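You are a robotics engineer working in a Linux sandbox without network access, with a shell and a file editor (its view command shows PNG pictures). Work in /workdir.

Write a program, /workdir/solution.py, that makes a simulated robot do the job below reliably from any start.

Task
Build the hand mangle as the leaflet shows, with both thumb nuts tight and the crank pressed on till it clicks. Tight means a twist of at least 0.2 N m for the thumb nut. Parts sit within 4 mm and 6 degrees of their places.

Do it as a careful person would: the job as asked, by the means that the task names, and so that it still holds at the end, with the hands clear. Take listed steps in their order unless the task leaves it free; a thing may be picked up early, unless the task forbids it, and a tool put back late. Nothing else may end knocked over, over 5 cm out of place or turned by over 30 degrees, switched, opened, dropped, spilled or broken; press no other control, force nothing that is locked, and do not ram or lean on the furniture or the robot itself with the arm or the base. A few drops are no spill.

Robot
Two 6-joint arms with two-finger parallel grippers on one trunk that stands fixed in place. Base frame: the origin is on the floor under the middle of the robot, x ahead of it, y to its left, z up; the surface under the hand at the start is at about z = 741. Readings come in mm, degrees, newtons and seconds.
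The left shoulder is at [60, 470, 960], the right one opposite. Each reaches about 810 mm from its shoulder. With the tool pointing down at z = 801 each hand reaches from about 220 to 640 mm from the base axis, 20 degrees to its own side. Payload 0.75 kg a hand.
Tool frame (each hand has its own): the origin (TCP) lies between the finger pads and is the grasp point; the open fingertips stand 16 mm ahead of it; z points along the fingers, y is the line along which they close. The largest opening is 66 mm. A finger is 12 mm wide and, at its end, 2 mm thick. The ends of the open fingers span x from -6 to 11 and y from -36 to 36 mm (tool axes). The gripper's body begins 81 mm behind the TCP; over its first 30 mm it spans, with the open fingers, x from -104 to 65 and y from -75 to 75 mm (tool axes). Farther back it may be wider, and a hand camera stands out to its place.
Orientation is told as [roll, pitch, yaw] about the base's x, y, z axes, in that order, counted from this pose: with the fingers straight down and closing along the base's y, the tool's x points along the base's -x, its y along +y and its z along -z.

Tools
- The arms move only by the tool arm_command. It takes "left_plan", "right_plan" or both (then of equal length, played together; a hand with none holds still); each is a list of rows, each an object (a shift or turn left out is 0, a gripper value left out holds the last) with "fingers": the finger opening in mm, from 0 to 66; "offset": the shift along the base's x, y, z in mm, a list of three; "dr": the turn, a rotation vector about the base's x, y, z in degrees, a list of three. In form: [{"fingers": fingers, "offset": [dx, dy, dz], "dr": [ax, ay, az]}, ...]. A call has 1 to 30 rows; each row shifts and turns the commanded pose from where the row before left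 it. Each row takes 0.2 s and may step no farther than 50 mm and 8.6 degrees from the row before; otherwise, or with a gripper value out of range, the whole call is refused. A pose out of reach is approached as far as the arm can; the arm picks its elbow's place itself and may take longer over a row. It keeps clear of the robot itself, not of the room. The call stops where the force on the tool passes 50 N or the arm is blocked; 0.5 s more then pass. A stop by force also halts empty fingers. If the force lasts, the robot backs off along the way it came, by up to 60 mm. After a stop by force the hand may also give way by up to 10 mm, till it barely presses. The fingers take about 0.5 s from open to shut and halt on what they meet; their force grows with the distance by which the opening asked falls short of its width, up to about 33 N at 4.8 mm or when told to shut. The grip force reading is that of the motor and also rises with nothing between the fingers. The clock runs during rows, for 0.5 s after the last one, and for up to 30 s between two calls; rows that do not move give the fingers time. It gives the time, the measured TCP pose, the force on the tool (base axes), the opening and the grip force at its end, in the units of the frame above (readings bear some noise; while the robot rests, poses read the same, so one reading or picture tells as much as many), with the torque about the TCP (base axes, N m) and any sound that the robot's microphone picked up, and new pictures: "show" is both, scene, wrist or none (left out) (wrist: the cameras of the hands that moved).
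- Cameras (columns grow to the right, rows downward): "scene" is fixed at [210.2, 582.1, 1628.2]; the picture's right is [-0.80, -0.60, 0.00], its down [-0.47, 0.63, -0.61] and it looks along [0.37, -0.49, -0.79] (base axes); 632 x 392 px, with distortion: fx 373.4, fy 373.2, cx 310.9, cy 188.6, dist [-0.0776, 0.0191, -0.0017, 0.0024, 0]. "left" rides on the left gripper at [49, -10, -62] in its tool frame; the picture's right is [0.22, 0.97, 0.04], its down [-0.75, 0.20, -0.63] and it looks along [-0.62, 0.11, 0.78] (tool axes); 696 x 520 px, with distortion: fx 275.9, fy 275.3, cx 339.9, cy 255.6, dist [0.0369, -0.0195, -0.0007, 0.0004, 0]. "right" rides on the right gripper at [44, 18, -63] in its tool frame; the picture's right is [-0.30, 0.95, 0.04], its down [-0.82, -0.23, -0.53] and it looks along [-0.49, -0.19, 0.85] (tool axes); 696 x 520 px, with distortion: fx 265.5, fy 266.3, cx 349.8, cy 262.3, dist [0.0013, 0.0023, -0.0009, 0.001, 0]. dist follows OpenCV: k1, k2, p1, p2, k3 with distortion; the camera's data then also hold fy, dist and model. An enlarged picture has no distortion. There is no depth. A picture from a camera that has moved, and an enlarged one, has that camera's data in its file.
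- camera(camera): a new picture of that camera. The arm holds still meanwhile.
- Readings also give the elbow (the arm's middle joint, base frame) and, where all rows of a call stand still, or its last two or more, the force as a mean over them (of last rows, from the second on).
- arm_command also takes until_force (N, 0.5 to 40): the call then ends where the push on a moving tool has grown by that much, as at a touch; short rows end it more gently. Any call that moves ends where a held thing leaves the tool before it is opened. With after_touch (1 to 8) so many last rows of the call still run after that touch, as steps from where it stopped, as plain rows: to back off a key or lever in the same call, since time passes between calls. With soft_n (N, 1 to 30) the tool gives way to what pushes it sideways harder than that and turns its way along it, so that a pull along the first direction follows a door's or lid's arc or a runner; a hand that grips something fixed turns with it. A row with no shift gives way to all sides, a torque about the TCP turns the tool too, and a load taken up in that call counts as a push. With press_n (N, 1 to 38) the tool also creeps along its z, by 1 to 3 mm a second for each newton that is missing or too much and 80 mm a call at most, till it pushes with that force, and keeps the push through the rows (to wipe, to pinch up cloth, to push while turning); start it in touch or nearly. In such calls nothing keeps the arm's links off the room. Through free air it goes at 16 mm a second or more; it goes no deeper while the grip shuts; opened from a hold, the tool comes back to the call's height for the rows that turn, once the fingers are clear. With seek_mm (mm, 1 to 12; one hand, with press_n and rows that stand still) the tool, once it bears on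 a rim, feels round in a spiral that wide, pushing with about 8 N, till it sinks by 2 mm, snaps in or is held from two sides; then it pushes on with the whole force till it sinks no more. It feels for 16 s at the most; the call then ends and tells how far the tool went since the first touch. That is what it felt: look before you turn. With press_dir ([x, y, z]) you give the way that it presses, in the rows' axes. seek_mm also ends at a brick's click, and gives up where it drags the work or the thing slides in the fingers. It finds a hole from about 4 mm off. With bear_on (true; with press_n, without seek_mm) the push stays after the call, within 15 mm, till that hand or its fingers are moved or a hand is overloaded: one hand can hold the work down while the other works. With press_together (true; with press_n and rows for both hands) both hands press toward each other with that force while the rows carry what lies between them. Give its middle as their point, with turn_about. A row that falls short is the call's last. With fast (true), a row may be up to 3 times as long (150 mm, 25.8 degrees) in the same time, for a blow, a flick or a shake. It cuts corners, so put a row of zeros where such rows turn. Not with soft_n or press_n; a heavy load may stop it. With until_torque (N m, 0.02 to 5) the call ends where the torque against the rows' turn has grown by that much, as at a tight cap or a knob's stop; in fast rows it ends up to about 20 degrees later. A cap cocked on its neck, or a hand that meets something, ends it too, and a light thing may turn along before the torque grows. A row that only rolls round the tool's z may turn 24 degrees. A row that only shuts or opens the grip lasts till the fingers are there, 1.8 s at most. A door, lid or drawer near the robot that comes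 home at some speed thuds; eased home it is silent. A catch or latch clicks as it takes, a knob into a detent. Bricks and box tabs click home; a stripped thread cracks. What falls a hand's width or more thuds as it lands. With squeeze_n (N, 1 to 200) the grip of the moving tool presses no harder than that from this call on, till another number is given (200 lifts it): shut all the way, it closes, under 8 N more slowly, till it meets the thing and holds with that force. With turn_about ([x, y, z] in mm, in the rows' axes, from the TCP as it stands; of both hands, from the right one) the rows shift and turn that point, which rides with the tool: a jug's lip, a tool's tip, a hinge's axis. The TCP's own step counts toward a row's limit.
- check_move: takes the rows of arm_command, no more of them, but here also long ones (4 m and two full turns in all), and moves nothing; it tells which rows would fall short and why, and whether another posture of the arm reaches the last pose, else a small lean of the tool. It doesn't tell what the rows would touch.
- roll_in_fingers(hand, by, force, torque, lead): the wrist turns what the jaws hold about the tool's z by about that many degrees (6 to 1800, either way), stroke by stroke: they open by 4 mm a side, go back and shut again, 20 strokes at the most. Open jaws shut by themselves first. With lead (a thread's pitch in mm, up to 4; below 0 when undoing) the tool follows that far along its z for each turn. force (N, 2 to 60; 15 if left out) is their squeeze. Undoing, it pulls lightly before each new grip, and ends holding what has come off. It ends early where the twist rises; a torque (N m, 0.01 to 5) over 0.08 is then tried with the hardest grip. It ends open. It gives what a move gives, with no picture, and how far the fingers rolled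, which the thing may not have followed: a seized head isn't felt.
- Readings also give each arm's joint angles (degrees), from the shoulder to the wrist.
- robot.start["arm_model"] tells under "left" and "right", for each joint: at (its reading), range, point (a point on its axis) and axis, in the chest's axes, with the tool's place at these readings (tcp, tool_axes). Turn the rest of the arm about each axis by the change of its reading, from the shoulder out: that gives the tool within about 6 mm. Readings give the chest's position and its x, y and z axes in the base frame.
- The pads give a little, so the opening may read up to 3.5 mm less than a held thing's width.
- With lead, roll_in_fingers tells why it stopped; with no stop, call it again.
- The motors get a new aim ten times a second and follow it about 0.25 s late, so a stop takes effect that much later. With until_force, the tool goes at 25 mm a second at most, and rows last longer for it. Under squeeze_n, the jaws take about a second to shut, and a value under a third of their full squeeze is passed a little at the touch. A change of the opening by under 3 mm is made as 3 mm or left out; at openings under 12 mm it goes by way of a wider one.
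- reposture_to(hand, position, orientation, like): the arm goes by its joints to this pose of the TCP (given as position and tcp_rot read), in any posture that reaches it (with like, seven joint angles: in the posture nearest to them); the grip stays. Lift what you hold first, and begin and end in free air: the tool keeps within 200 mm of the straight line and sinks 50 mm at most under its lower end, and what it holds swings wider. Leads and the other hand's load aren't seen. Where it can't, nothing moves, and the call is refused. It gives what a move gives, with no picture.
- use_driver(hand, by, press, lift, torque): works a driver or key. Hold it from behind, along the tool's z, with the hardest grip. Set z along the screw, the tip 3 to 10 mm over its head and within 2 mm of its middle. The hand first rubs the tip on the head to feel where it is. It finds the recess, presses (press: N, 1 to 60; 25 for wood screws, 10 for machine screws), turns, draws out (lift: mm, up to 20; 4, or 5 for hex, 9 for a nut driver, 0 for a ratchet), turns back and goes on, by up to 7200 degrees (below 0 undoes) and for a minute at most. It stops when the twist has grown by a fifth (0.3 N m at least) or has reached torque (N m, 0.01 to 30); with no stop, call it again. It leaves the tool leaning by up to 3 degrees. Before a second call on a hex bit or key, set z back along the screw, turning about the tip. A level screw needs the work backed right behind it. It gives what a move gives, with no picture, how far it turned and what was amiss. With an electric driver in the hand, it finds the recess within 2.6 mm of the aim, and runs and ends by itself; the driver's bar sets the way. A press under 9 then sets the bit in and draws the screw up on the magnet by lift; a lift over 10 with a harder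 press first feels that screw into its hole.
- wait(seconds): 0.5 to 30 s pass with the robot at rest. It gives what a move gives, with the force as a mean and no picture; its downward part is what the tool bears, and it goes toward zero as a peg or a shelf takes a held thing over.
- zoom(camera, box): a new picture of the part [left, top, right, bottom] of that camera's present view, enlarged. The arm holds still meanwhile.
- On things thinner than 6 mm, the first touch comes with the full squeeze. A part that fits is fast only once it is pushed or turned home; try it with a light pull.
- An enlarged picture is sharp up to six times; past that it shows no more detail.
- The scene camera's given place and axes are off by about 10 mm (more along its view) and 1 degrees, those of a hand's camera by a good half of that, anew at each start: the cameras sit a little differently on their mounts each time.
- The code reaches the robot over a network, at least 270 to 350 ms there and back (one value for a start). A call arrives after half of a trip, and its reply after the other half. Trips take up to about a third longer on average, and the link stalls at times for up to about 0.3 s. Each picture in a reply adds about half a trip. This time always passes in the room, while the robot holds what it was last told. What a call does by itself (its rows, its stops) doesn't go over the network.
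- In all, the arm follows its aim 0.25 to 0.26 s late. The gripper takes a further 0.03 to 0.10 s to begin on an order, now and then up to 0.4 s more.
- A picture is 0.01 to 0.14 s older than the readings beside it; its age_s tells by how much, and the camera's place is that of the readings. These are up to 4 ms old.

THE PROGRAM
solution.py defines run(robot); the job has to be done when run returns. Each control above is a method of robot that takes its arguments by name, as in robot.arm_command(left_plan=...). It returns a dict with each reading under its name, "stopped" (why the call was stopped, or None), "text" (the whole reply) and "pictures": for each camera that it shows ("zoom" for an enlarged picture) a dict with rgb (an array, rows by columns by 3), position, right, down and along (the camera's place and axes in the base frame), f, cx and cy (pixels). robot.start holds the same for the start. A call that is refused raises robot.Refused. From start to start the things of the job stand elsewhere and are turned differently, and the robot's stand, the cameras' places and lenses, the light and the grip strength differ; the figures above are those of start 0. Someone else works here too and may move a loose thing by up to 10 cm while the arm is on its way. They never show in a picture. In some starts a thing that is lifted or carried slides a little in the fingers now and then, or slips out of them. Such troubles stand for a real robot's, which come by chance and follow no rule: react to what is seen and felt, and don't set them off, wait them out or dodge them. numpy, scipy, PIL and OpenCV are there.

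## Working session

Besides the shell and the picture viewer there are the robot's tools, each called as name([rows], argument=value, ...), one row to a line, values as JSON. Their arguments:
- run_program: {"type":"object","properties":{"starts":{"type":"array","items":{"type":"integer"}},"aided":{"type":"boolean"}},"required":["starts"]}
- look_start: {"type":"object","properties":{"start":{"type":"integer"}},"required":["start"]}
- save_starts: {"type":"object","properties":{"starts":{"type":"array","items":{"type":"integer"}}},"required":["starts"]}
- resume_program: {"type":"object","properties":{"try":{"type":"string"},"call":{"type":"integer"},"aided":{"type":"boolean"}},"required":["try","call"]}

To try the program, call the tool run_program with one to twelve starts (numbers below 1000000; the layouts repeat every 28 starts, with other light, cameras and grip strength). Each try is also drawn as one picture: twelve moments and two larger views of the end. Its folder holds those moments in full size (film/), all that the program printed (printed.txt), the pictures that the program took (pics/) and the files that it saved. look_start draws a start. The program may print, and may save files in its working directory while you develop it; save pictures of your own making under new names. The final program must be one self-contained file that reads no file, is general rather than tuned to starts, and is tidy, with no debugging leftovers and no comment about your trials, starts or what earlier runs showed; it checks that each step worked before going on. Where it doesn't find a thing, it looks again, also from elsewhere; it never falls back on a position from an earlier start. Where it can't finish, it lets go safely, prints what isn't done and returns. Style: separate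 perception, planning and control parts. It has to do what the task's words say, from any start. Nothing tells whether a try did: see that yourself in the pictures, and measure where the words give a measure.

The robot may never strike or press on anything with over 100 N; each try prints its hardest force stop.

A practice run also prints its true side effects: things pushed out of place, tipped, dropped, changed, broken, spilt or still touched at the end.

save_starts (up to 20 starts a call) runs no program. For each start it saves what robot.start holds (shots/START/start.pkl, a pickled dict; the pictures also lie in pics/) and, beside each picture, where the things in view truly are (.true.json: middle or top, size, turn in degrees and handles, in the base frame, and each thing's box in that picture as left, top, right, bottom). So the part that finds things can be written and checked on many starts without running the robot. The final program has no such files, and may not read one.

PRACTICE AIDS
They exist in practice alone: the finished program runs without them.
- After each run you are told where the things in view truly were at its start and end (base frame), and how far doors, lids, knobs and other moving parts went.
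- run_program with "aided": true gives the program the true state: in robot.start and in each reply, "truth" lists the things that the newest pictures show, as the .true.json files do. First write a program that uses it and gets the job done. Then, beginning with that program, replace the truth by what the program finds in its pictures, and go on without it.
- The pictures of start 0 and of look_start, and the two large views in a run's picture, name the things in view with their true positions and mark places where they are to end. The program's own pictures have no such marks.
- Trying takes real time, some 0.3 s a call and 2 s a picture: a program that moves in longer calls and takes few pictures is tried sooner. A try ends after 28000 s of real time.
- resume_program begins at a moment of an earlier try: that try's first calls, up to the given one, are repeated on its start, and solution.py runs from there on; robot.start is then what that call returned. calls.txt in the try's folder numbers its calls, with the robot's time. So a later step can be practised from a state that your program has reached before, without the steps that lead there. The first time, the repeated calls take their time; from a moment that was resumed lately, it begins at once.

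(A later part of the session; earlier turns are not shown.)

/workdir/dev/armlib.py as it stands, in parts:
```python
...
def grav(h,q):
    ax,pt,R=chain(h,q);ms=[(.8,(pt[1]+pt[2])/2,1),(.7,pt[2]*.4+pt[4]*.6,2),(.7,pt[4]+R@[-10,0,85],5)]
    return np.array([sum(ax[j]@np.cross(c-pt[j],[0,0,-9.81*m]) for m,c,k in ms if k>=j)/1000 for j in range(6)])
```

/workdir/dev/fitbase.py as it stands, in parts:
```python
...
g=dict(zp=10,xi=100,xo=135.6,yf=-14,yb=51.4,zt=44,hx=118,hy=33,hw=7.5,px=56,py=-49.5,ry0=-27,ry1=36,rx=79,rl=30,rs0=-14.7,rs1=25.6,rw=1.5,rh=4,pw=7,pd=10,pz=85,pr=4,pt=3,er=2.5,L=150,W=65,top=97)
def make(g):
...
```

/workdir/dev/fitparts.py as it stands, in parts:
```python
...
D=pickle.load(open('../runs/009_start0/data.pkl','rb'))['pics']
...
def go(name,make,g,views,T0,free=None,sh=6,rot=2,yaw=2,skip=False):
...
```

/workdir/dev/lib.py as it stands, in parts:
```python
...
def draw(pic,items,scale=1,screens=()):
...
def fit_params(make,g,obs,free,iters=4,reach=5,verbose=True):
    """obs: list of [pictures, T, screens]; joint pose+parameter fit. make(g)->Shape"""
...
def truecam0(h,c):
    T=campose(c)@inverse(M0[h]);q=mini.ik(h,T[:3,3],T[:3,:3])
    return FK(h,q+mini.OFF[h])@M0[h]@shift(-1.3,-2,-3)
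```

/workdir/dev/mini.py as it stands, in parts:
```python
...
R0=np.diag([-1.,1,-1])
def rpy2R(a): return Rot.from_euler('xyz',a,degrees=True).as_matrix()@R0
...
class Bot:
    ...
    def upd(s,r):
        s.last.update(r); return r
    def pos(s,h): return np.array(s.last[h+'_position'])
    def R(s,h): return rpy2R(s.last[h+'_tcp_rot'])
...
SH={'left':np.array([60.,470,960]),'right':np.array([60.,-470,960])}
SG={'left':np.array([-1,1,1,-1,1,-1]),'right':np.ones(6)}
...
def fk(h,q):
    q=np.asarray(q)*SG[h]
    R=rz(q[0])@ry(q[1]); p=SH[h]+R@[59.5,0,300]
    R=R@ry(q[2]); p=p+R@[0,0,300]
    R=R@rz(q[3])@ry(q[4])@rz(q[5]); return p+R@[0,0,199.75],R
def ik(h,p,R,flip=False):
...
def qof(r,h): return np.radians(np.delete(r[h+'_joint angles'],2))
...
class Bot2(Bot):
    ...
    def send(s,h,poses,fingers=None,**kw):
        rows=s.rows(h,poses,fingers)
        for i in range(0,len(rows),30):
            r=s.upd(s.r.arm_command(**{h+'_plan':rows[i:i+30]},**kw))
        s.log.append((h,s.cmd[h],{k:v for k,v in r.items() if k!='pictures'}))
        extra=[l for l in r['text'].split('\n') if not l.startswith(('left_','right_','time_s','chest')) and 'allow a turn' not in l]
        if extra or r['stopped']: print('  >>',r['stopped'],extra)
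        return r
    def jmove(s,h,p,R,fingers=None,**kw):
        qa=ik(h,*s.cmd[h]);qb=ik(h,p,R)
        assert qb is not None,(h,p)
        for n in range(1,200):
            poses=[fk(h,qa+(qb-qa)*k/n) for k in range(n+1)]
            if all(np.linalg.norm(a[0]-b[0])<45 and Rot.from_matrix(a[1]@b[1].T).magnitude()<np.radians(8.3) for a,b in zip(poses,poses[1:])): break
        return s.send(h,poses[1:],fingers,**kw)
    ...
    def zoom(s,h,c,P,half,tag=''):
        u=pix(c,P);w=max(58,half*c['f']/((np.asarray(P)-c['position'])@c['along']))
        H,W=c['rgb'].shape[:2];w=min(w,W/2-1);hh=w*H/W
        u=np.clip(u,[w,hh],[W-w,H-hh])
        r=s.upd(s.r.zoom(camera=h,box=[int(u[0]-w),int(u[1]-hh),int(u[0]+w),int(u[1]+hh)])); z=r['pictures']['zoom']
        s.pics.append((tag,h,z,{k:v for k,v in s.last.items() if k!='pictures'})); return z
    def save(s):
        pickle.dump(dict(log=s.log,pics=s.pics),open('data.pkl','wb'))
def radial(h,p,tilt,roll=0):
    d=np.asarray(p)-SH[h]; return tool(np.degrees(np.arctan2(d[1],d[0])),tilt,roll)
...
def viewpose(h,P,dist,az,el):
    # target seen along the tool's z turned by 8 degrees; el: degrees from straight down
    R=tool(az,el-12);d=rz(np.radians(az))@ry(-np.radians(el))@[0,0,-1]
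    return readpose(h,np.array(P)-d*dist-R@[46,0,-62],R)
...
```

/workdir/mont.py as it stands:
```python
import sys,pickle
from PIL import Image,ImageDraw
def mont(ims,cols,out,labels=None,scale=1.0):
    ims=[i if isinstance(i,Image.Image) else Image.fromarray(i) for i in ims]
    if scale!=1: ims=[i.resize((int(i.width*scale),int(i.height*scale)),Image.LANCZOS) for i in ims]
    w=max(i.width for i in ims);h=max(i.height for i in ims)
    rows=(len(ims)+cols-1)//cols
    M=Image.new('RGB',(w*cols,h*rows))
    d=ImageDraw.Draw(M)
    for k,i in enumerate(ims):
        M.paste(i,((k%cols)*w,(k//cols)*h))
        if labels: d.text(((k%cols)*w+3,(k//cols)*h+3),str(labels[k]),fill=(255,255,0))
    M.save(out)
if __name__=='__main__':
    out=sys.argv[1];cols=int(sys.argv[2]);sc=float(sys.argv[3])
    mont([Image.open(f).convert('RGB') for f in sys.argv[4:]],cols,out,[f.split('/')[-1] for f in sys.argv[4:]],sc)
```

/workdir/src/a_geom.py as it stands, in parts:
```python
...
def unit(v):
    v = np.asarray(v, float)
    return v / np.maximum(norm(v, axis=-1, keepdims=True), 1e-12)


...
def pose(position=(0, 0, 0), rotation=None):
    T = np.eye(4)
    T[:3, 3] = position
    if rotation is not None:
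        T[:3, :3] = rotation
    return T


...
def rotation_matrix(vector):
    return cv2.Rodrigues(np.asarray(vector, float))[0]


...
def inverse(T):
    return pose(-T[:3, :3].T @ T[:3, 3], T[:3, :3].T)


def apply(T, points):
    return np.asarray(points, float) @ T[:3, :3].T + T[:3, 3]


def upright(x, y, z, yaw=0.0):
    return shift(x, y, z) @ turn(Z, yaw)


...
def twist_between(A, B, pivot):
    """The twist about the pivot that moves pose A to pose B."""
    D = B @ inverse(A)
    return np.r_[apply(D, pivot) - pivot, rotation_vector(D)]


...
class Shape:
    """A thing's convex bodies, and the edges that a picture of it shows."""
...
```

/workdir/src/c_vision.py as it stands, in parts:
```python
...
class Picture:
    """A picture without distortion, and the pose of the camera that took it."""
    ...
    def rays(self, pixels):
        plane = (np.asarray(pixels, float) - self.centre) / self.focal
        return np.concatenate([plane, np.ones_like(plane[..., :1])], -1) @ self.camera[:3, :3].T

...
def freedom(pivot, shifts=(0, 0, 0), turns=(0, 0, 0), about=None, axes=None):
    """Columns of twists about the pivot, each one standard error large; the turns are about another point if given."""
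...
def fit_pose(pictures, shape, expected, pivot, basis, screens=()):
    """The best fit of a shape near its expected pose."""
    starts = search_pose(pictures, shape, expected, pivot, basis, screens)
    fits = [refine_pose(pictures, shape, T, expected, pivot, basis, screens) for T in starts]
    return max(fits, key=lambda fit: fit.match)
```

```bash
cd /workdir/dev && cat armlib.py plot.py; cat > lag.py <<'EOF'
from lib import *
from armlib import grav,chain
for st in range(4):
  L=pickle.load(open(f'../runs/012_start{st}/data.pkl','rb'))
  for h in('left','right'):
    C=np.array([l[0][h] for l in L])*mini.SG[h];Q=np.array([mini.ik(h,l[3][h+'_position'],mini.rpy2R(l[3][h+'_tcp_rot'])) for l in L])*mini.SG[h]
    G=np.array([grav('right',q) for q in Q]);E=np.degrees(Q-C);dQ=np.degrees(np.diff(Q,axis=0,prepend=Q[:1]));dC=np.degrees(np.diff(C,axis=0,prepend=C[:1]))
    out=[]
    for j in range(6):
        m=np.abs(dQ[:,j])>.25;A=np.c_[np.ones(m.sum()),G[m,j],-np.sign(dQ[m,j])]
        x=np.linalg.lstsq(A,E[m,j],rcond=1e-6)[0];out.append('%5.2f %5.2f %4.2f (%4.2f)'%(*x,(E[m,j]-A@x).std()))
    print(st,h[0],' | '.join(out))
    if st==0 and h=='right':
        for i in list(range(1,38)): print(L[i][1],L[i][2],dC[i].round(2),dQ[i].round(2),E[i].round(2))
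EOF
python3 lag.py
```

```text
from lib import *
import mini
from scipy.optimize import least_squares
T0=upright(527,-15,741,-92*DEG)
def FK(h,q): p,R=mini.fk(h,q);return pose(p,R)
def chain(h,q):
    q=np.asarray(q)*mini.SG[h];R=mini.rz(q[0]);p=mini.SH[h];ax=[R[:,2]];pt=[p]
    R=R@mini.ry(q[1]);ax.append(R[:,1]);pt.append(p);p=p+R@[59.5,0,300]
    R=R@mini.ry(q[2]);ax.append(R[:,1]);pt.append(p);ax.append(R[:,2]);p=p+R@[0,0,300];pt.append(p)
    R=R@mini.rz(q[3])@mini.ry(q[4]);ax.append(R[:,1]);pt.append(p);ax.append(R[:,2]);pt.append(p)
    return np.array(ax)*mini.SG[h][:,None],np.array(pt),R@mini.rz(q[5])
def grav(h,q):
    ax,pt,R=chain(h,q);ms=[(.8,(pt[1]+pt[2])/2,1),(.7,pt[2]*.4+pt[4]*.6,2),(.7,pt[4]+R@[-10,0,85],5)]
    return np.array([sum(ax[j]@np.cross(c-pt[j],[0,0,-9.81*m]) for m,c,k in ms if k>=j)/1000 for j in range(6)])
import numpy as np,cv2
def plot(series,out,W=900,H=250,cols=2):
    ims=[]
    for name,ys in series:
        im=np.full((H,W,3),255,np.uint8);al=np.concatenate([np.ravel(y) for y in ys]);lo,hi=al.min(),al.max()+1e-9
        for t in np.linspace(lo,hi,5):
            y=int(H-10-(t-lo)/(hi-lo)*(H-20));cv2.line(im,(0,y),(W,y),(220,220,220));cv2.putText(im,'%.2f'%t,(0,y),0,.4,(0,0,0))
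        for y,c in zip(ys,[(255,0,0),(0,0,255),(0,160,0),(0,0,0)]):
            P=np.c_[45+np.arange(len(y))/len(y)*(W-50),H-10-(np.array(y)-lo)/(hi-lo)*(H-20)].astype(np.int32)
            cv2.polylines(im,[P],False,c)
            for p in P: cv2.circle(im,tuple(map(int,p)),1,c)
        cv2.putText(im,name,(W//2,15),0,.5,(0,0,0));ims.append(im)
    while len(ims)%cols: ims.append(np.full((H,W,3),255,np.uint8))
    cv2.imwrite(out,np.vstack([np.hstack(ims[i:i+cols]) for i in range(0,len(ims),cols)]))
0 l  0.41  0.00 0.19 (0.60) |  0.46 -0.10 0.63 (0.55) |  6.93 -2.20 0.55 (0.78) | -0.87 -1.51 0.19 (1.04) |  0.49  3.58 0.29 (1.12) |  0.86 37.63 0.05 (0.68)
0 r  0.12  0.00 0.23 (0.57) | -0.29  0.27 0.55 (0.56) | -4.70  1.14 0.28 (0.87) |  0.13 -0.42 0.26 (1.00) |  1.26 -0.15 0.33 (1.11) |  0.04 13.74 0.17 (1.15)
14 0 [  4.55  45.96 -43.73 -49.12   2.41  98.95] [  4.91  45.94 -43.64 -49.9    3.02  97.98] [ 0.28  0.77 -0.73 -0.48  0.65 -1.02]
1 0 [0. 0. 0. 0. 0. 0.] [ 0.    0.15 -0.2  -0.12  0.08  0.12] [ 0.28  0.92 -0.93 -0.61  0.74 -0.9 ]
1 0 [-0.96 -1.48 -1.13 -0.44 -0.28  1.36] [-0.6  -0.12 -0.41 -0.46 -0.36  1.53] [ 0.65  2.28 -0.22 -0.63  0.66 -0.73]
1 0 [-0.61 -0.59 -1.7   0.75  0.75  1.07] [-0.61 -0.28 -2.19  0.19  0.68  0.99] [ 0.65  2.59 -0.71 -1.19  0.6  -0.82]
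1 0 [ 0.31  0.11  1.33  1.03 -1.18 -0.44] [ 0.03 -0.58  1.43  1.34 -1.22  0.  ] [ 0.38  1.9  -0.61 -0.87  0.56 -0.37]
1 0 [ 0.84 -1.78 -1.35  0.4  -1.09  0.35] [ 0.66 -1.54 -1.45  0.33 -0.61 -0.12] [ 0.2   2.14 -0.7  -0.94  1.04 -0.84]
1 0 [ 0.15 -1.3   0.82 -1.03  0.94 -0.64] [ 0.06 -1.05  0.   -0.87  0.47 -0.35] [ 0.1   2.4  -1.52 -0.77  0.58 -0.54]
1 0 [-0.71 -0.34  0.81 -0.63  0.95  0.68] [-0.28 -0.92  1.73 -0.5   0.25  0.47] [ 0.54  1.83 -0.6  -0.64 -0.13 -0.74]
1 0 [ 2. -2. -2. -2.  2. -2.] [ 1.66 -1.44 -2.27 -2.07  2.72 -1.95] [ 0.2   2.38 -0.87 -0.71  0.58 -0.69]
1 0 [ 0.1 -0.1 -0.1 -0.1  0.1 -0.1] [ 0.02 -0.03 -0.26 -0.13  0.12 -0.05] [ 0.12  2.46 -1.03 -0.74  0.61 -0.63]
1 0 [ 0.1 -0.1 -0.1 -0.1  0.1 -0.1] [ 0.14  0.01 -0.26 -0.06  0.26 -0.11] [ 0.16  2.57 -1.19 -0.69  0.77 -0.64]
1 0 [ 0.1 -0.1 -0.1 -0.1  0.1 -0.1] [ 0.02 -0.13 -0.26 -0.08  0.16 -0.3 ] [ 0.08  2.54 -1.35 -0.68  0.82 -0.85]
16 1 [-39.85  -9.32  22.46  79.49 -36.57 -72.6 ] [-39.44 -11.02  24.57  79.43 -38.28 -70.8 ] [ 0.49  0.84  0.76 -0.73 -0.88  0.96]
1 0 [0. 0. 0. 0. 0. 0.] [ 0.    0.04 -0.09  0.03  0.11  0.07] [ 0.49  0.88  0.66 -0.71 -0.77  1.03]
1 1 [ 0.97  0.86  0.66  1.2   0.24 -1.05] [ 0.41 -0.02  0.84  1.63  0.11 -1.66] [-0.06  0.01  0.85 -0.28 -0.89  0.42]
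1 1 [ 0.24 -1.98 -1.54 -0.55  0.92  0.58] [ 0.13 -0.38 -1.77 -0.43  1.26  0.5 ] [-0.17  1.61  0.62 -0.15 -0.55  0.34]
1 1 [-1.    0.6  -1.71 -0.88  1.14 -0.91] [-0.66 -0.03 -1.9  -0.77  1.47 -0.69] [ 0.17  0.98  0.44 -0.05 -0.23  0.55]
1 1 [-0.87 -1.49  1.24  0.45  1.11  0.4 ] [-0.99 -1.02  0.43  0.33  1.18  0.11] [ 0.05  1.45 -0.38 -0.17 -0.16  0.26]
1 1 [-0.2   1.07  0.37 -1.02 -0.44  0.25] [-0.2  -0.04  0.88 -0.87 -0.7   0.31] [ 0.05  0.35  0.13 -0.02 -0.43  0.31]
1 1 [ 0.16  0.78 -0.28  0.87  0.42 -0.42] [ 0.05  0.08 -0.05  0.34  0.12 -0.01] [-0.07 -0.36  0.36 -0.55 -0.72  0.73]
1 1 [ 2.  2. -2.  2. -2. -2.] [ 1.86  2.09 -1.2   2.37 -1.99 -2.47] [-0.21 -0.26  1.16 -0.18 -0.71  0.26]
1 1 [ 0.1  0.1 -0.1  0.1 -0.1 -0.1] [ 0.09  0.05 -0.13  0.   -0.08  0.05] [-0.22 -0.32  1.12 -0.28 -0.69  0.4 ]
1 1 [ 0.1  0.1 -0.1  0.1 -0.1 -0.1] [ 0.11  0.03  0.04  0.26 -0.35 -0.41] [-0.21 -0.39  1.27 -0.12 -0.94  0.1 ]
1 1 [ 0.1  0.1 -0.1  0.1 -0.1 -0.1] [ 0.18  0.04 -0.1  -0.01  0.06  0.02] [-0.13 -0.45  1.27 -0.22 -0.78  0.21]
22 0 [  21.74  -35.81   44.63  -17.36    2.95 -149.22] [  21.77  -33.51   41.26  -16.99    6.1  -148.71] [-0.09  1.85 -2.1   0.15  2.37  0.73]
1 0 [0. 0. 0. 0. 0. 0.] [ 0.02 -0.09  0.16 -0.14 -0.05  0.02] [-0.07  1.76 -1.94  0.01  2.32  0.75]
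1 0 [-0.93  1.28 -0.32 -0.22  0.69 -0.19] [-0.91  0.17 -0.08 -0.    0.58 -0.85] [-0.05  0.65 -1.7   0.22  2.21  0.1 ]
1 0 [ 0.66 -1.9  -0.76 -1.07 -0.16  0.29] [ 0.19 -0.73 -0.24 -0.84  0.3  -0.08] [-0.53  1.82 -1.18  0.46  2.66 -0.28]
1 0 [ 0.64 -0.58  0.86 -1.33  0.93  0.85] [ 0.36 -0.61  0.03 -0.98  0.65  0.57] [-0.8   1.78 -2.01  0.8   2.38 -0.55]
1 0 [-0.31 -1.2  -1.63 -0.43 -0.45 -1.17] [ 0.17 -0.99 -1.23 -0.48  0.08 -0.93] [-0.32  1.99 -1.6   0.75  2.9  -0.32]
1 0 [-0.25  1.58 -0.63 -1.28 -0.76  0.47] [-0.11  0.47 -0.37 -1.52 -1.04  0.25] [-0.18  0.88 -1.34  0.51  2.61 -0.54]
1 0 [-0.2   0.94 -0.93  0.91 -0.58  0.97] [-0.07  1.06 -1.12  0.41 -0.22  1.24] [-0.05  0.99 -1.52  0.01  2.97 -0.27]
1 0 [-2. -2.  2. -2. -2.  2.] [-2.08 -1.16  1.38 -1.27 -2.27  1.64] [-0.13  1.83 -2.14  0.74  2.7  -0.63]
1 0 [-0.1 -0.1  0.1 -0.1 -0.1  0.1] [ 0.01  0.01  0.05 -0.21 -0.06  0.23] [-0.02  1.94 -2.2   0.63  2.74 -0.5 ]
1 0 [-0.1 -0.1  0.1 -0.1 -0.1  0.1] [-0.02 -0.1   0.05  0.04 -0.16 -0.07] [ 0.05  1.94 -2.25  0.77  2.68 -0.67]
1 0 [-0.1 -0.1  0.1 -0.1 -0.1  0.1] [-0.01 -0.03  0.   -0.41  0.06  0.67] [ 0.14  2.02 -2.35  0.46  2.84 -0.1 ]
12 1 [ 8.17  0.26  3.3  -9.31  2.34 57.55] [ 7.19 -0.6   4.29 -8.23  0.91 56.38] [-0.84  1.16 -1.36  1.54  1.4  -1.26]
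1 l  0.25  0.00 0.13 (0.63) |  0.29 -0.03 0.51 (0.45) |  2.41 -0.96 0.50 (0.65) | -0.82 -1.77 0.22 (1.05) |  0.90  3.04 0.30 (1.10) |  0.68 41.75 0.05 (0.71)
1 r -0.02  0.00 0.16 (0.43) | -0.35  0.27 0.52 (0.56) | -4.40  1.16 0.47 (0.88) |  0.13 -0.36 0.16 (0.90) |  1.09 -0.08 0.44 (1.06) | -0.03 11.79 0.19 (0.98)
2 l  0.52  0.00 0.21 (0.68) |  0.24 -0.05 0.52 (0.49) |  3.56 -1.14 0.54 (0.75) | -0.99 -1.94 0.23 (1.07) |  0.39  3.39 0.27 (1.04) |  0.84 39.34 0.04 (0.73)
2 r  0.06  0.00 0.16 (0.46) | -0.34  0.23 0.45 (0.56) | -2.88  0.78 0.47 (0.90) |  0.08 -0.47 0.25 (0.99) |  0.91 -0.30 0.46 (1.03) |  0.26 19.50 0.30 (0.94)
3 l  0.47  0.00 0.20 (0.60) |  0.51 -0.09 0.66 (0.50) |  3.64 -1.26 0.54 (0.76) | -0.97 -1.46 0.21 (1.09) |  0.72  3.45 0.43 (1.15) |  0.92 39.77 0.05 (0.73)
3 r  0.08  0.00 0.17 (0.53) | -0.24  0.21 0.61 (0.44) | -4.88  1.34 0.31 (0.63) |  0.14 -1.04 0.28 (0.85) |  1.19 -1.92 0.39 (0.98) |  0.09 12.99 0.10 (0.82)
```

```bash
cd /workdir/dev && cat > lag.py <<'EOF'
from lib import *
from armlib import grav,chain
from scipy.optimize import least_squares
for st in range(4):
  L=pickle.load(open(f'../runs/012_start{st}/data.pkl','rb'))
  for h in('left','right'):
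    Q0=np.array([mini.ik(h,l[3][h+'_position'],mini.rpy2R(l[3][h+'_tcp_rot'])) for l in L])*mini.SG[h]
    Q=np.array([mini.qof(l[3],h) for l in L])*mini.SG[h]
    print('pose vs joints',np.degrees(Q-Q0).mean(0),np.degrees(Q-Q0).std(0))
    P=[mini.fk(h,l[0][h]) for l in L];G=np.array([grav('right',q) for q in Q]);dQ=np.degrees(np.diff(Q,axis=0,prepend=Q[:1]))
    def model(x):
        C=np.array([mini.ik(h,p+x[:3],R@rotation_matrix(x[3:]*DEG)) for p,R in P])*mini.SG[h]
        E=np.degrees(Q-C);out=[];res=[]
        for j in range(6):
            m=np.abs(dQ[:,j])>.25;A=np.c_[np.ones(m.sum()),G[m,j],-np.sign(dQ[m,j])]
            y=np.linalg.lstsq(A,E[m,j],rcond=1e-6)[0];r=E[m,j]-A@y;out.append('%5.2f %5.2f %4.2f (%4.2f)'%(*y,r.std()));res.append(r)
        return np.concatenate(res),out,E,C
    s=least_squares(lambda x:np.r_[model(x)[0],x*.05],np.zeros(6));_,out,E,C=model(s.x)
    print(st,h[0],s.x,'\n   ',' | '.join(out))
    if st==0 and h=='right':
        dC=np.degrees(np.diff(C,axis=0,prepend=C[:1]))
        for i in list(range(1,38)): print(L[i][1],L[i][2],dC[i].round(2),dQ[i].round(2),E[i].round(2))
EOF
python3 lag.py
```

```text
pose vs joints [-0.   -0.01  0.01 -0.01  0.02  0.05] [0.04 0.04 0.05 0.07 0.05 0.06]
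0 l [ 0.1  -0.28  9.92  1.22 -0.55 -0.  ] 
     0.09  0.00 0.08 (0.20) | -0.15  0.17 0.60 (0.22) |  3.21 -0.74 0.46 (0.28) |  0.07  0.82 0.15 (0.17) | -0.10  1.03 0.15 (0.23) |  0.12 -2.07 0.09 (0.26)
pose vs joints [-0.   -0.01 -0.   -0.01  0.   -0.04] [0.04 0.04 0.06 0.08 0.06 0.08]
0 r [-0.01  2.13  6.54 -0.6  -0.85  0.01] 
    -0.14  0.00 0.14 (0.21) |  0.15  0.15 0.56 (0.23) | -0.29  0.22 0.31 (0.33) |  0.03  0.65 0.16 (0.26) | -0.00  0.36 0.14 (0.26) | -0.15  2.89 0.06 (0.33)
14 0 [  5.03  46.19 -43.51 -50.75   2.4   98.44] [  4.9  45.9 -43.6 -49.8   2.8  98. ] [-0.2   0.71  0.06  0.65  0.2  -0.59]
1 0 [0. 0. 0. 0. 0. 0.] [ 0.   0.2 -0.3 -0.2  0.2  0. ] [-0.2   0.91 -0.24  0.45  0.4  -0.59]
1 0 [-0.96 -1.37 -1.29 -0.48 -0.22  1.31] [-0.6 -0.1 -0.3 -0.4 -0.4  1.7] [ 0.15  2.18  0.75  0.52  0.22 -0.2 ]
1 0 [-0.6  -0.49 -1.87  0.71  0.83  1.02] [-0.6 -0.4 -2.   0.2  0.5  1. ] [ 0.16  2.27  0.63  0.02 -0.11 -0.22]
1 0 [ 0.31  0.05  1.43  1.06 -1.21 -0.37] [ 0.  -0.5  1.3  1.3 -1.  -0.1] [-0.15  1.72  0.5   0.26  0.1   0.06]
1 0 [ 0.84 -1.65 -1.57  0.37 -1.02  0.31] [ 0.7 -1.5 -1.6  0.3 -0.6 -0.1] [-0.3   1.87  0.47  0.19  0.53 -0.35]
1 0 [ 0.15 -1.3   0.83 -1.04  0.92 -0.67] [ 0.1 -1.2  0.2 -0.8  0.3 -0.3] [-0.35  1.98 -0.16  0.43 -0.09  0.02]
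1 0 [-0.71 -0.36  0.85 -0.64  0.95  0.66] [-0.3 -0.7  1.5 -0.5  0.4  0.4] [ 0.06  1.64  0.5   0.57 -0.64 -0.24]
1 0 [ 2.   -1.86 -2.23 -2.06  2.   -2.14] [ 1.7 -1.5 -2.2 -2.1  2.7 -1.9] [-0.24  1.99  0.53  0.53  0.06  0.  ]
1 0 [ 0.1  -0.09 -0.11 -0.1   0.1  -0.11] [ 0.   0.  -0.2 -0.2  0.1 -0.1] [-0.34  2.09  0.44  0.44  0.06  0.01]
1 0 [ 0.1  -0.09 -0.11 -0.1   0.1  -0.11] [ 0.1 -0.1 -0.3  0.   0.3 -0.1] [-0.34  2.08  0.25  0.54  0.26  0.02]
1 0 [ 0.1  -0.09 -0.11 -0.1   0.1  -0.11] [ 0.  -0.1 -0.2 -0.1  0.1 -0.3] [-0.44  2.07  0.16  0.54  0.26 -0.18]
16 1 [-40.03 -10.47  24.12  80.59 -37.8  -71.34] [-39.4 -11.   24.5  79.4 -38.1 -70.7] [ 0.19  1.54  0.54 -0.65 -0.04  0.46]
1 0 [0. 0. 0. 0. 0. 0.] [0.  0.  0.  0.1 0.  0. ] [ 0.19  1.54  0.54 -0.55 -0.04  0.46]
1 1 [ 0.96  0.84  0.69  1.23  0.22 -1.06] [ 0.4  0.   0.8  1.6  0.1 -1.7] [-0.37  0.7   0.65 -0.18 -0.16 -0.18]
1 1 [ 0.25 -1.91 -1.65 -0.58  0.95  0.6 ] [ 0.1 -0.3 -1.8 -0.4  1.3  0.5] [-0.52  2.31  0.5   0.    0.18 -0.28]
1 1 [-1.01  0.6  -1.71 -0.84  1.15 -0.94] [-0.6  0.  -1.9 -0.8  1.5 -0.6] [-0.1   1.71  0.3   0.04  0.53  0.07]
1 1 [-0.86 -1.49  1.22  0.45  1.13  0.43] [-1.  -1.1  0.5  0.3  1.1  0.1] [-0.24  2.1  -0.41 -0.11  0.51 -0.26]
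1 1 [-0.2   1.04  0.42 -1.02 -0.44  0.23] [-0.2  0.   0.8 -0.9 -0.7  0.2] [-0.24  1.06 -0.04  0.01  0.25 -0.29]
1 1 [ 0.16  0.77 -0.25  0.88  0.4  -0.43] [0.  0.1 0.  0.5 0.2 0. ] [-0.4   0.39  0.22 -0.37  0.04  0.13]
1 1 [ 2.    2.02 -1.98  2.03 -2.04 -2.03] [ 1.9  2.1 -1.3  2.3 -2.  -2.5] [-0.49  0.48  0.89 -0.1   0.09 -0.34]
1 1 [ 0.1  0.1 -0.1  0.1 -0.1 -0.1] [ 0.1  0.   0.   0.  -0.2  0. ] [-0.49  0.38  0.99 -0.2  -0.01 -0.24]
1 1 [ 0.1  0.1 -0.1  0.1 -0.1 -0.1] [ 0.1  0.   0.   0.2 -0.3 -0.3] [-0.49  0.28  1.09 -0.1  -0.21 -0.43]
1 1 [ 0.1  0.1 -0.1  0.1 -0.1 -0.1] [0.2 0.  0.  0.  0.  0. ] [-0.39  0.17  1.19 -0.2  -0.11 -0.33]
22 0 [  21.59  -34.5    42.51  -17.15    5.91 -149.34] [  21.7  -33.4   41.2  -17.1    6.1 -148.6] [-0.28  1.28 -0.12 -0.15  0.08  0.4 ]
1 0 [0. 0. 0. 0. 0. 0.] [ 0.  -0.1  0.1 -0.1  0.  -0.1] [-0.28  1.18 -0.02 -0.25  0.08  0.3 ]
1 0 [-0.93  1.26 -0.3  -0.22  0.69 -0.19] [-0.9  0.1  0.   0.   0.5 -0.8] [-0.26  0.02  0.28 -0.03 -0.11 -0.31]
1 0 [ 0.67 -1.84 -0.83 -1.07 -0.15  0.27] [ 0.3 -0.7 -0.2 -0.9  0.3  0. ] [-0.62  1.16  0.91  0.14  0.33 -0.57]
1 0 [ 0.64 -0.58  0.88 -1.3   0.92  0.81] [ 0.4 -0.6 -0.1 -0.9  0.7  0.6] [-0.86  1.13 -0.06  0.53  0.11 -0.78]
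1 0 [-0.29 -1.14 -1.71 -0.46 -0.42 -1.15] [ 0.1 -1.  -1.2 -0.5  0.1 -1. ] [-0.47  1.27  0.45  0.49  0.63 -0.63]
1 0 [-0.26  1.55 -0.63 -1.27 -0.72  0.43] [-0.1  0.4 -0.3 -1.5 -1.1  0.2] [-0.31  0.12  0.77  0.26  0.26 -0.87]
1 0 [-0.22  0.93 -0.94  0.92 -0.57  0.97] [-0.1  1.1 -1.1  0.4 -0.2  1.3] [-0.19  0.28  0.61 -0.26  0.63 -0.54]
1 0 [-2.01 -2.03  2.03 -1.95 -2.    1.92] [-2.1 -1.2  1.4 -1.2 -2.3  1.6] [-0.28  1.11 -0.02  0.49  0.33 -0.85]
1 0 [-0.1 -0.1  0.1 -0.1 -0.1  0.1] [ 0.   0.   0.  -0.3  0.   0.2] [-0.18  1.21 -0.12  0.28  0.43 -0.75]
1 0 [-0.1 -0.1  0.1 -0.1 -0.1  0.1] [ 0.  -0.1  0.   0.  -0.2  0. ] [-0.08  1.21 -0.22  0.38  0.33 -0.84]
1 0 [-0.1 -0.1  0.1 -0.1 -0.1  0.1] [ 0.   0.   0.  -0.3  0.   0.7] [ 0.02  1.32 -0.32  0.18  0.43 -0.24]
12 1 [ 7.72 -0.23  3.88 -8.41  1.5  56.61] [ 7.3 -0.6  4.3 -8.3  1.1 56.4] [-0.4   0.94  0.1   0.29  0.03 -0.45]
pose vs joints [ 0.   -0.01  0.   -0.01  0.02  0.05] [0.04 0.04 0.05 0.06 0.05 0.06]
1 l [ 0.78 -0.26 11.72  1.09 -0.8  -0.  ] 
    -0.05  0.00 0.07 (0.15) | -0.29  0.21 0.53 (0.14) |  0.43  0.07 0.45 (0.21) |  0.01  0.88 0.19 (0.16) | -0.06  0.74 0.13 (0.20) | -0.04  2.96 0.08 (0.23)
pose vs joints [-0.   -0.01  0.01 -0.01 -0.01 -0.04] [0.04 0.04 0.06 0.08 0.06 0.08]
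1 r [ 0.19  0.73  5.23 -0.6  -0.75  0.  ] 
    -0.04  0.00 0.10 (0.13) | -0.09  0.19 0.56 (0.23) | -0.64  0.36 0.44 (0.23) |  0.02  0.75 0.13 (0.21) | -0.01  0.44 0.16 (0.21) | -0.11 -0.03 0.04 (0.26)
pose vs joints [-0.   -0.   -0.   -0.01  0.02  0.05] [0.04 0.04 0.05 0.07 0.06 0.07]
2 l [ 0.46  1.15  8.92  1.11 -0.66 -0.  ] 
    -0.01  0.00 0.13 (0.14) | -0.14  0.17 0.52 (0.24) |  0.70 -0.03 0.43 (0.16) |  0.02  0.81 0.15 (0.20) |  0.01  0.69 0.15 (0.18) |  0.00  1.86 0.13 (0.22)
pose vs joints [ 0.   -0.01  0.01 -0.01 -0.01 -0.04] [0.04 0.05 0.06 0.08 0.07 0.09]
2 r [-0.99  0.9   5.12 -0.66 -0.72 -0.  ] 
     0.00  0.00 0.09 (0.15) |  0.10  0.17 0.51 (0.21) |  0.50 -0.01 0.41 (0.28) | -0.03  0.69 0.18 (0.24) | -0.09  0.36 0.15 (0.21) |  0.06  5.13 0.11 (0.29)
pose vs joints [-0.   -0.    0.   -0.01  0.02  0.05] [0.04 0.04 0.05 0.07 0.05 0.07]
3 l [ 0.52  0.77 10.46  1.18 -0.58  0.  ] 
    -0.04  0.00 0.15 (0.16) | -0.10  0.17 0.62 (0.18) | -0.98  0.48 0.39 (0.21) |  0.02  0.88 0.12 (0.16) | -0.03  0.48 0.18 (0.20) |  0.02  2.92 0.12 (0.23)
pose vs joints [-0.   -0.    0.01 -0.01 -0.01 -0.04] [0.04 0.04 0.06 0.07 0.06 0.08]
3 r [-0.74  0.95  5.66 -0.22 -0.99  0.  ] 
     0.01  0.00 0.10 (0.16) |  0.19  0.15 0.60 (0.20) | -0.17  0.18 0.37 (0.25) | -0.01  0.72 0.16 (0.20) | -0.03  0.58 0.21 (0.18) |  0.06  1.53 0.09 (0.24)
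```

```bash
cd /workdir && cat > /tmp/run.py <<'EOF'
def run(robot):
    np.set_printoptions(suppress=True,linewidth=160)
    b=Bot2(robot)
    for hh in SH: b.cmd[hh]=(b.pos(hh),R0)
    b.jmove('left',[330,330,1050],radial('left',[330,330,1050],0))
    h='right';P=(527,-15,780)
    b.jmove(h,*viewpose(h,P,270,25,40))
    q=ik(h,*b.cmd[h]);d=np.radians([1,1,-1,1,1,1])
    q=q+d*1.5;b.send(h,[fk(h,q)])
    for k in range(14):
        q=q+d*.08;b.send(h,[fk(h,q)]*(1 if k<7 else 4))
        r=b.upd(robot.zoom(camera=h,box=[174,40,522,300]));b.pics.append(('j',h,r['pictures']['zoom'],{k:v for k,v in b.last.items() if k!='pictures'}))
    for k in range(4):
        b.upd(robot.wait(seconds=2))
        r=b.upd(robot.zoom(camera=h,box=[174,40,522,300]));b.pics.append(('w',h,r['pictures']['zoom'],{k:v for k,v in b.last.items() if k!='pictures'}))
    b.save()
EOF
cat dev/mini.py /tmp/run.py > solution.py
```

```text
(no output)
```

run_program(starts=[0], aided=true)

```text
start 0: the program ran to its end; ended at 47 s after 39 calls; force stops 0; side effects: none; picture: runs/013_start0/film.png
truly, at the start (base frame, mm): mangle base middle [527.0, -15.0, 790.0], turned -92.0 degrees; drip pan middle [584.0, 199.0, 757.0], turned 171.0 degrees; feed shelf middle [369.0, 180.0, 754.0], turned -90.0 degrees; top bar middle [519.0, 277.0, 754.0], turned 171.0 degrees; long axle roller middle [535.0, 425.0, 769.0], turned 81.0 degrees; short axle roller middle [521.0, 352.0, 769.0], turned 81.0 degrees; square post middle [570.0, -244.0, 845.0], turned -164.0 degrees; beech bearing middle [633.0, -38.0, 758.0], turned -167.0 degrees; red bearing middle [515.0, -298.0, 770.0], turned -92.0 degrees; black bearing middle [499.0, -362.0, 759.0], turned -118.0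 degrees; pressure spring middle [474.0, -404.0, 761.0], turned 17.0 degrees; thick washer middle [379.0, -339.0, 757.0], turned 88.0 degrees; square post middle [589.0, -294.0, 845.0], turned 2.0 degrees; beech bearing middle [580.0, -515.0, 758.0], turned -135.0 degrees; red bearing middle [408.0, -46.0, 764.0], turned 11.0 degrees; black bearing middle [323.0, -13.0, 753.0], turned -53.0 degrees
truly, at the end (base frame, mm): mangle base middle [527.0, -15.0, 790.0], turned -92.0 degrees; drip pan middle [584.0, 199.0, 757.0], turned 171.0 degrees; feed shelf middle [369.0, 180.0, 754.0], turned -90.0 degrees; top bar middle [519.0, 277.0, 754.0], turned 171.0 degrees; long axle roller middle [535.0, 425.0, 769.0], turned 81.0 degrees; short axle roller middle [521.0, 352.0, 769.0], turned 81.0 degrees; square post middle [570.0, -244.0, 845.0], turned -164.0 degrees; beech bearing middle [633.0, -38.0, 758.0], turned -167.0 degrees; red bearing middle [515.0, -298.0, 770.0], turned -92.0 degrees; black bearing middle [499.0, -362.0, 759.0], turned -118.0 degrees; pressure spring middle [474.0, -404.0, 761.0], turned 17.0 degrees; thick washer middle [379.0, -339.0, 757.0], turned 88.0 degrees; square post middle [589.0, -294.0, 845.0], turned 2.0 degrees; beech bearing middle [580.0, -515.0, 758.0], turned -135.0 degrees; red bearing middle [408.0, -46.0, 764.0], turned 11.0 degrees; black bearing middle [323.0, -13.0, 753.0], turned -53.0 degrees
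```

```bash
cd /workdir/dev && cat > jit.py <<'EOF'
from lib import *
from fitbase import make,g
g.update(zp=12,xo=134,yf=-15,yb=52.5,hx=117,hw=7.3,px=55,py=-50,pw=8,pd=9,pz=84,rx=78.5,pt=2.8)
sh=make(g);D=pickle.load(open('../runs/013_start0/data.pkl','rb'))['pics']
T=upright(527,-15,741,-92*DEG);pv=apply(T,sh.middle);prev=None
p0=None
for d in D:
    cam=truecam0('right',d[2]);p=Picture(d[2],cam)
    f=fit_pose([p],sh,T,pv,freedom(pv,4,1.5));
    if p0 is None: T=f.pose;p0=1
    vis=T@inverse(f.pose)@cam
    if prev is not None:
        tip=apply(cam,[0,0,250])
        print(d[0],round(f.match,2),twist_between(prev[0],cam,tip)*[1,1,1,57,57,57],twist_between(prev[1],vis,tip)*[1,1,1,57,57,57],twist_between(cam,vis,tip)*[1,1,1,57,57,57])
    prev=(cam,vis)
EOF
python3 jit.py
```

```text
j 0.67 [-1.01  1.06 -0.44  0.02  0.1   0.09] [-1.45  0.98 -0.23  0.02  0.09  0.1 ] [-0.44 -0.08  0.21  0.   -0.01  0.01]
j 0.67 [ 0.01 -0.15 -0.06  0.05  0.03 -0.11] [ 0.04 -0.16 -0.08  0.05  0.05 -0.1 ] [-0.41 -0.09  0.19  0.    0.02  0.02]
j 0.68 [-1.24  1.5  -0.92  0.05  0.18 -0.03] [-1.16  1.4  -0.85  0.05  0.13 -0.06] [-0.33 -0.2   0.26  0.   -0.03 -0.01]
j 0.68 [-1.43  0.81  0.11  0.03  0.    0.04] [-1.08  0.98 -0.02  0.03  0.03  0.06] [ 0.02 -0.02  0.13  0.   -0.01  0.01]
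j 0.68 [-1.38  1.11 -0.98  0.07  0.12 -0.04] [-1.54  1.1  -0.88  0.06  0.11 -0.05] [-0.15 -0.04  0.22 -0.   -0.02 -0.  ]
j 0.69 [-0.   -0.1  -0.03  0.01  0.01 -0.03] [ 0.01 -0.07 -0.12  0.02  0.04 -0.03] [-0.13 -0.01  0.14  0.01  0.01  0.  ]
j 0.69 [-1.66 -0.43 -2.63 -0.24  0.56 -0.26] [-1.75 -0.53 -2.44 -0.26  0.55 -0.25] [-0.22 -0.1   0.33 -0.02  0.    0.02]
j 0.69 [-0.98  0.96  0.22  0.   -0.    0.13] [-0.92  1.11 -0.09  0.01  0.01  0.13] [-0.15  0.05  0.03 -0.01  0.02  0.02]
j 0.73 [-1.35  1.14 -0.44  0.02  0.04  0.05] [-1.14  1.   -0.55  0.04  0.14  0.05] [ 0.06 -0.09 -0.09  0.    0.12  0.01]
j 0.73 [-0.61 -0.22 -0.48  0.    0.14 -0.06] [-0.58 -0.09 -0.45  0.01  0.13 -0.05] [ 0.08  0.04 -0.06  0.01  0.12  0.03]
j 0.74 [-0.36  0.96 -1.32 -0.05  0.05  0.02] [-0.47  0.8  -1.36 -0.05  0.08  0.02] [-0.03 -0.12 -0.11  0.    0.14  0.02]
j 0.73 [-0.7  -0.28 -0.46  0.    0.13 -0.06] [-0.65 -0.12 -0.47 -0.    0.11 -0.06] [ 0.03  0.04 -0.12 -0.    0.12  0.02]
j 0.73 [-1.38  0.8  -0.97  0.01  0.19 -0.03] [-1.27  1.07 -0.66  0.01  0.18 -0.03] [0.14 0.31 0.19 0.   0.1  0.02]
w 0.74 [ 0. -0. -0.  0.  0.  0.] [ 0.05 -0.01 -0.02  0.    0.   -0.  ] [0.18 0.3  0.17 0.01 0.11 0.02]
w 0.74 [ 0.    0.01  0.01  0.   -0.    0.  ] [-0.05  0.01  0.02 -0.    0.    0.  ] [0.12 0.3  0.19 0.   0.11 0.02]
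w 0.74 [ 0.01  0.    0.01  0.   -0.    0.  ] [ 0.    0.02  0.01 -0.01  0.   -0.  ] [ 0.12  0.32  0.19 -0.    0.12  0.02]
w 0.74 [ 0. -0. -0.  0.  0.  0.] [ 0.04  0.01  0.   -0.    0.   -0.01] [ 0.16  0.33  0.19 -0.    0.12  0.01]
```

```bash
cd /workdir/dev && cat > crank.py <<'EOF'
from fitparts import *
def tri(pics,us):
    A=np.zeros((3,3));b=np.zeros(3)
    for p,u in zip(pics,us):
        d=unit(p.rays(u));M=np.eye(3)-np.outer(d,d);A+=M;b+=M@p.eye
    return np.linalg.solve(A,b)
def crank(g):
    s=Shape();L=g['L'];R=g['R'];w=g['w']
    s.rod((0,0,0),(L,0,0),g['hr'])
    s.box((g['a0'],-w,-R-g['ov']),(g['a1'],w,-10))
    s.rod((g['a1'],0,-R),(g['m'],0,-R),g['r0'],g['r1'],ends=(1,0))
    s.rod((g['m'],0,-R),(g['e'],0,-R),g['r1'],g['r2'],ends=(0,1))
    return s
if __name__=='__main__':
  pics=[P(D[i]) for i in(33,35,37,39)]
  hub=tri(pics,[(580,211),(566,297),(445,424),(535,380)]);end=tri(pics,[(243,359),(226,310),(260,181),(220,231)]);root=tri(pics,[(410,397),(325,370),(210,337),(276,410)])
  print(hub,end,root,norm(end-root),norm(root-hub))
  x=unit(end-root);z=unit(hub-root-(hub-root)@x*x);T=pose(hub-24*x,np.c_[x,np.cross(z,x),z]);print(T,(root-hub)@x)
  g=dict(L=24,R=norm(hub-root),w=7,hr=12,a0=15,a1=22,ov=7,m=50,e=24+norm(end-root),r0=7,r1=9,r2=7)
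  obs=go('crank',crank,g,[D[i] for i in(33,35,37,39)],T,sh=3,rot=4,yaw=4)
  fit_params(crank,g,obs,list(g),5,5);fit_params(crank,g,obs,list(g),5,3)
  for o in obs: print(o[1][:3].round(2).tolist())
  mont([draw(o[0][0],[(crank(g),o[1])],1.4) for o in obs],2,'../m.png')
EOF
python3 crank.py
```

```text
[ 610.59 -380.71  756.38] [ 582.22 -447.29  760.5 ] [ 623.28 -435.53  747.64] 44.59427822399075 56.94345405621898
[[  -0.92    0.32   -0.23  632.69]
 [  -0.26   -0.08    0.96 -374.39]
 [   0.29    0.94    0.15  749.46]
 [   0.      0.      0.      1.  ]] 0.25465652793621546
crank 0.52 [ 1.23 -1.24 -2.19  0.08  3.99 -0.74]
crank 0.6 [ 0.33  0.71 -0.22  0.58  2.67 -1.02]
crank 0.54 [-2.38 -1.26 -1.86  0.9   4.07  0.3 ]
crank 0.54 [-2.54 -0.94 -0.99 -0.92  5.36 -0.54]
{'L': (21.66, 0.16), 'R': (57.49, 0.38), 'w': (6.62, 0.05), 'hr': (12.1, 0.08), 'a0': (14.75, 0.13), 'a1': (21.17, 0.16), 'ov': (7.49, 0.09), 'm': (49.97, 0.43), 'e': (66.22, 0.45), 'r0': (7.04, 0.06), 'r1': (9.75, 0.07), 'r2': (7.23, 0.06)}
{'L': (21.67, 0.16), 'R': (57.39, 0.36), 'w': (6.57, 0.05), 'hr': (12.07, 0.08), 'a0': (14.7, 0.13), 'a1': (21.17, 0.16), 'ov': (7.65, 0.08), 'm': (49.94, 0.42), 'e': (66.15, 0.43), 'r0': (7.05, 0.06), 'r1': (9.72, 0.07), 'r2': (7.21, 0.06)}
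{'L': (21.64, 0.16), 'R': (57.43, 0.38), 'w': (6.6, 0.05), 'hr': (12.09, 0.08), 'a0': (14.73, 0.13), 'a1': (21.15, 0.16), 'ov': (7.59, 0.09), 'm': (49.93, 0.43), 'e': (66.16, 0.45), 'r0': (7.04, 0.06), 'r1': (9.74, 0.07), 'r2': (7.23, 0.06)}
[[-0.92, 0.33, -0.23, 632.58], [-0.28, -0.11, 0.95, -375.52], [0.29, 0.94, 0.19, 747.96]]
[[-0.92, 0.32, -0.24, 634.02], [-0.28, -0.1, 0.96, -373.94], [0.29, 0.94, 0.18, 747.49]]
[[-0.92, 0.32, -0.23, 631.2], [-0.27, -0.09, 0.96, -374.1], [0.28, 0.94, 0.17, 744.5]]
[[-0.92, 0.32, -0.23, 630.61], [-0.27, -0.11, 0.96, -375.28], [0.28, 0.94, 0.19, 745.28]]
```

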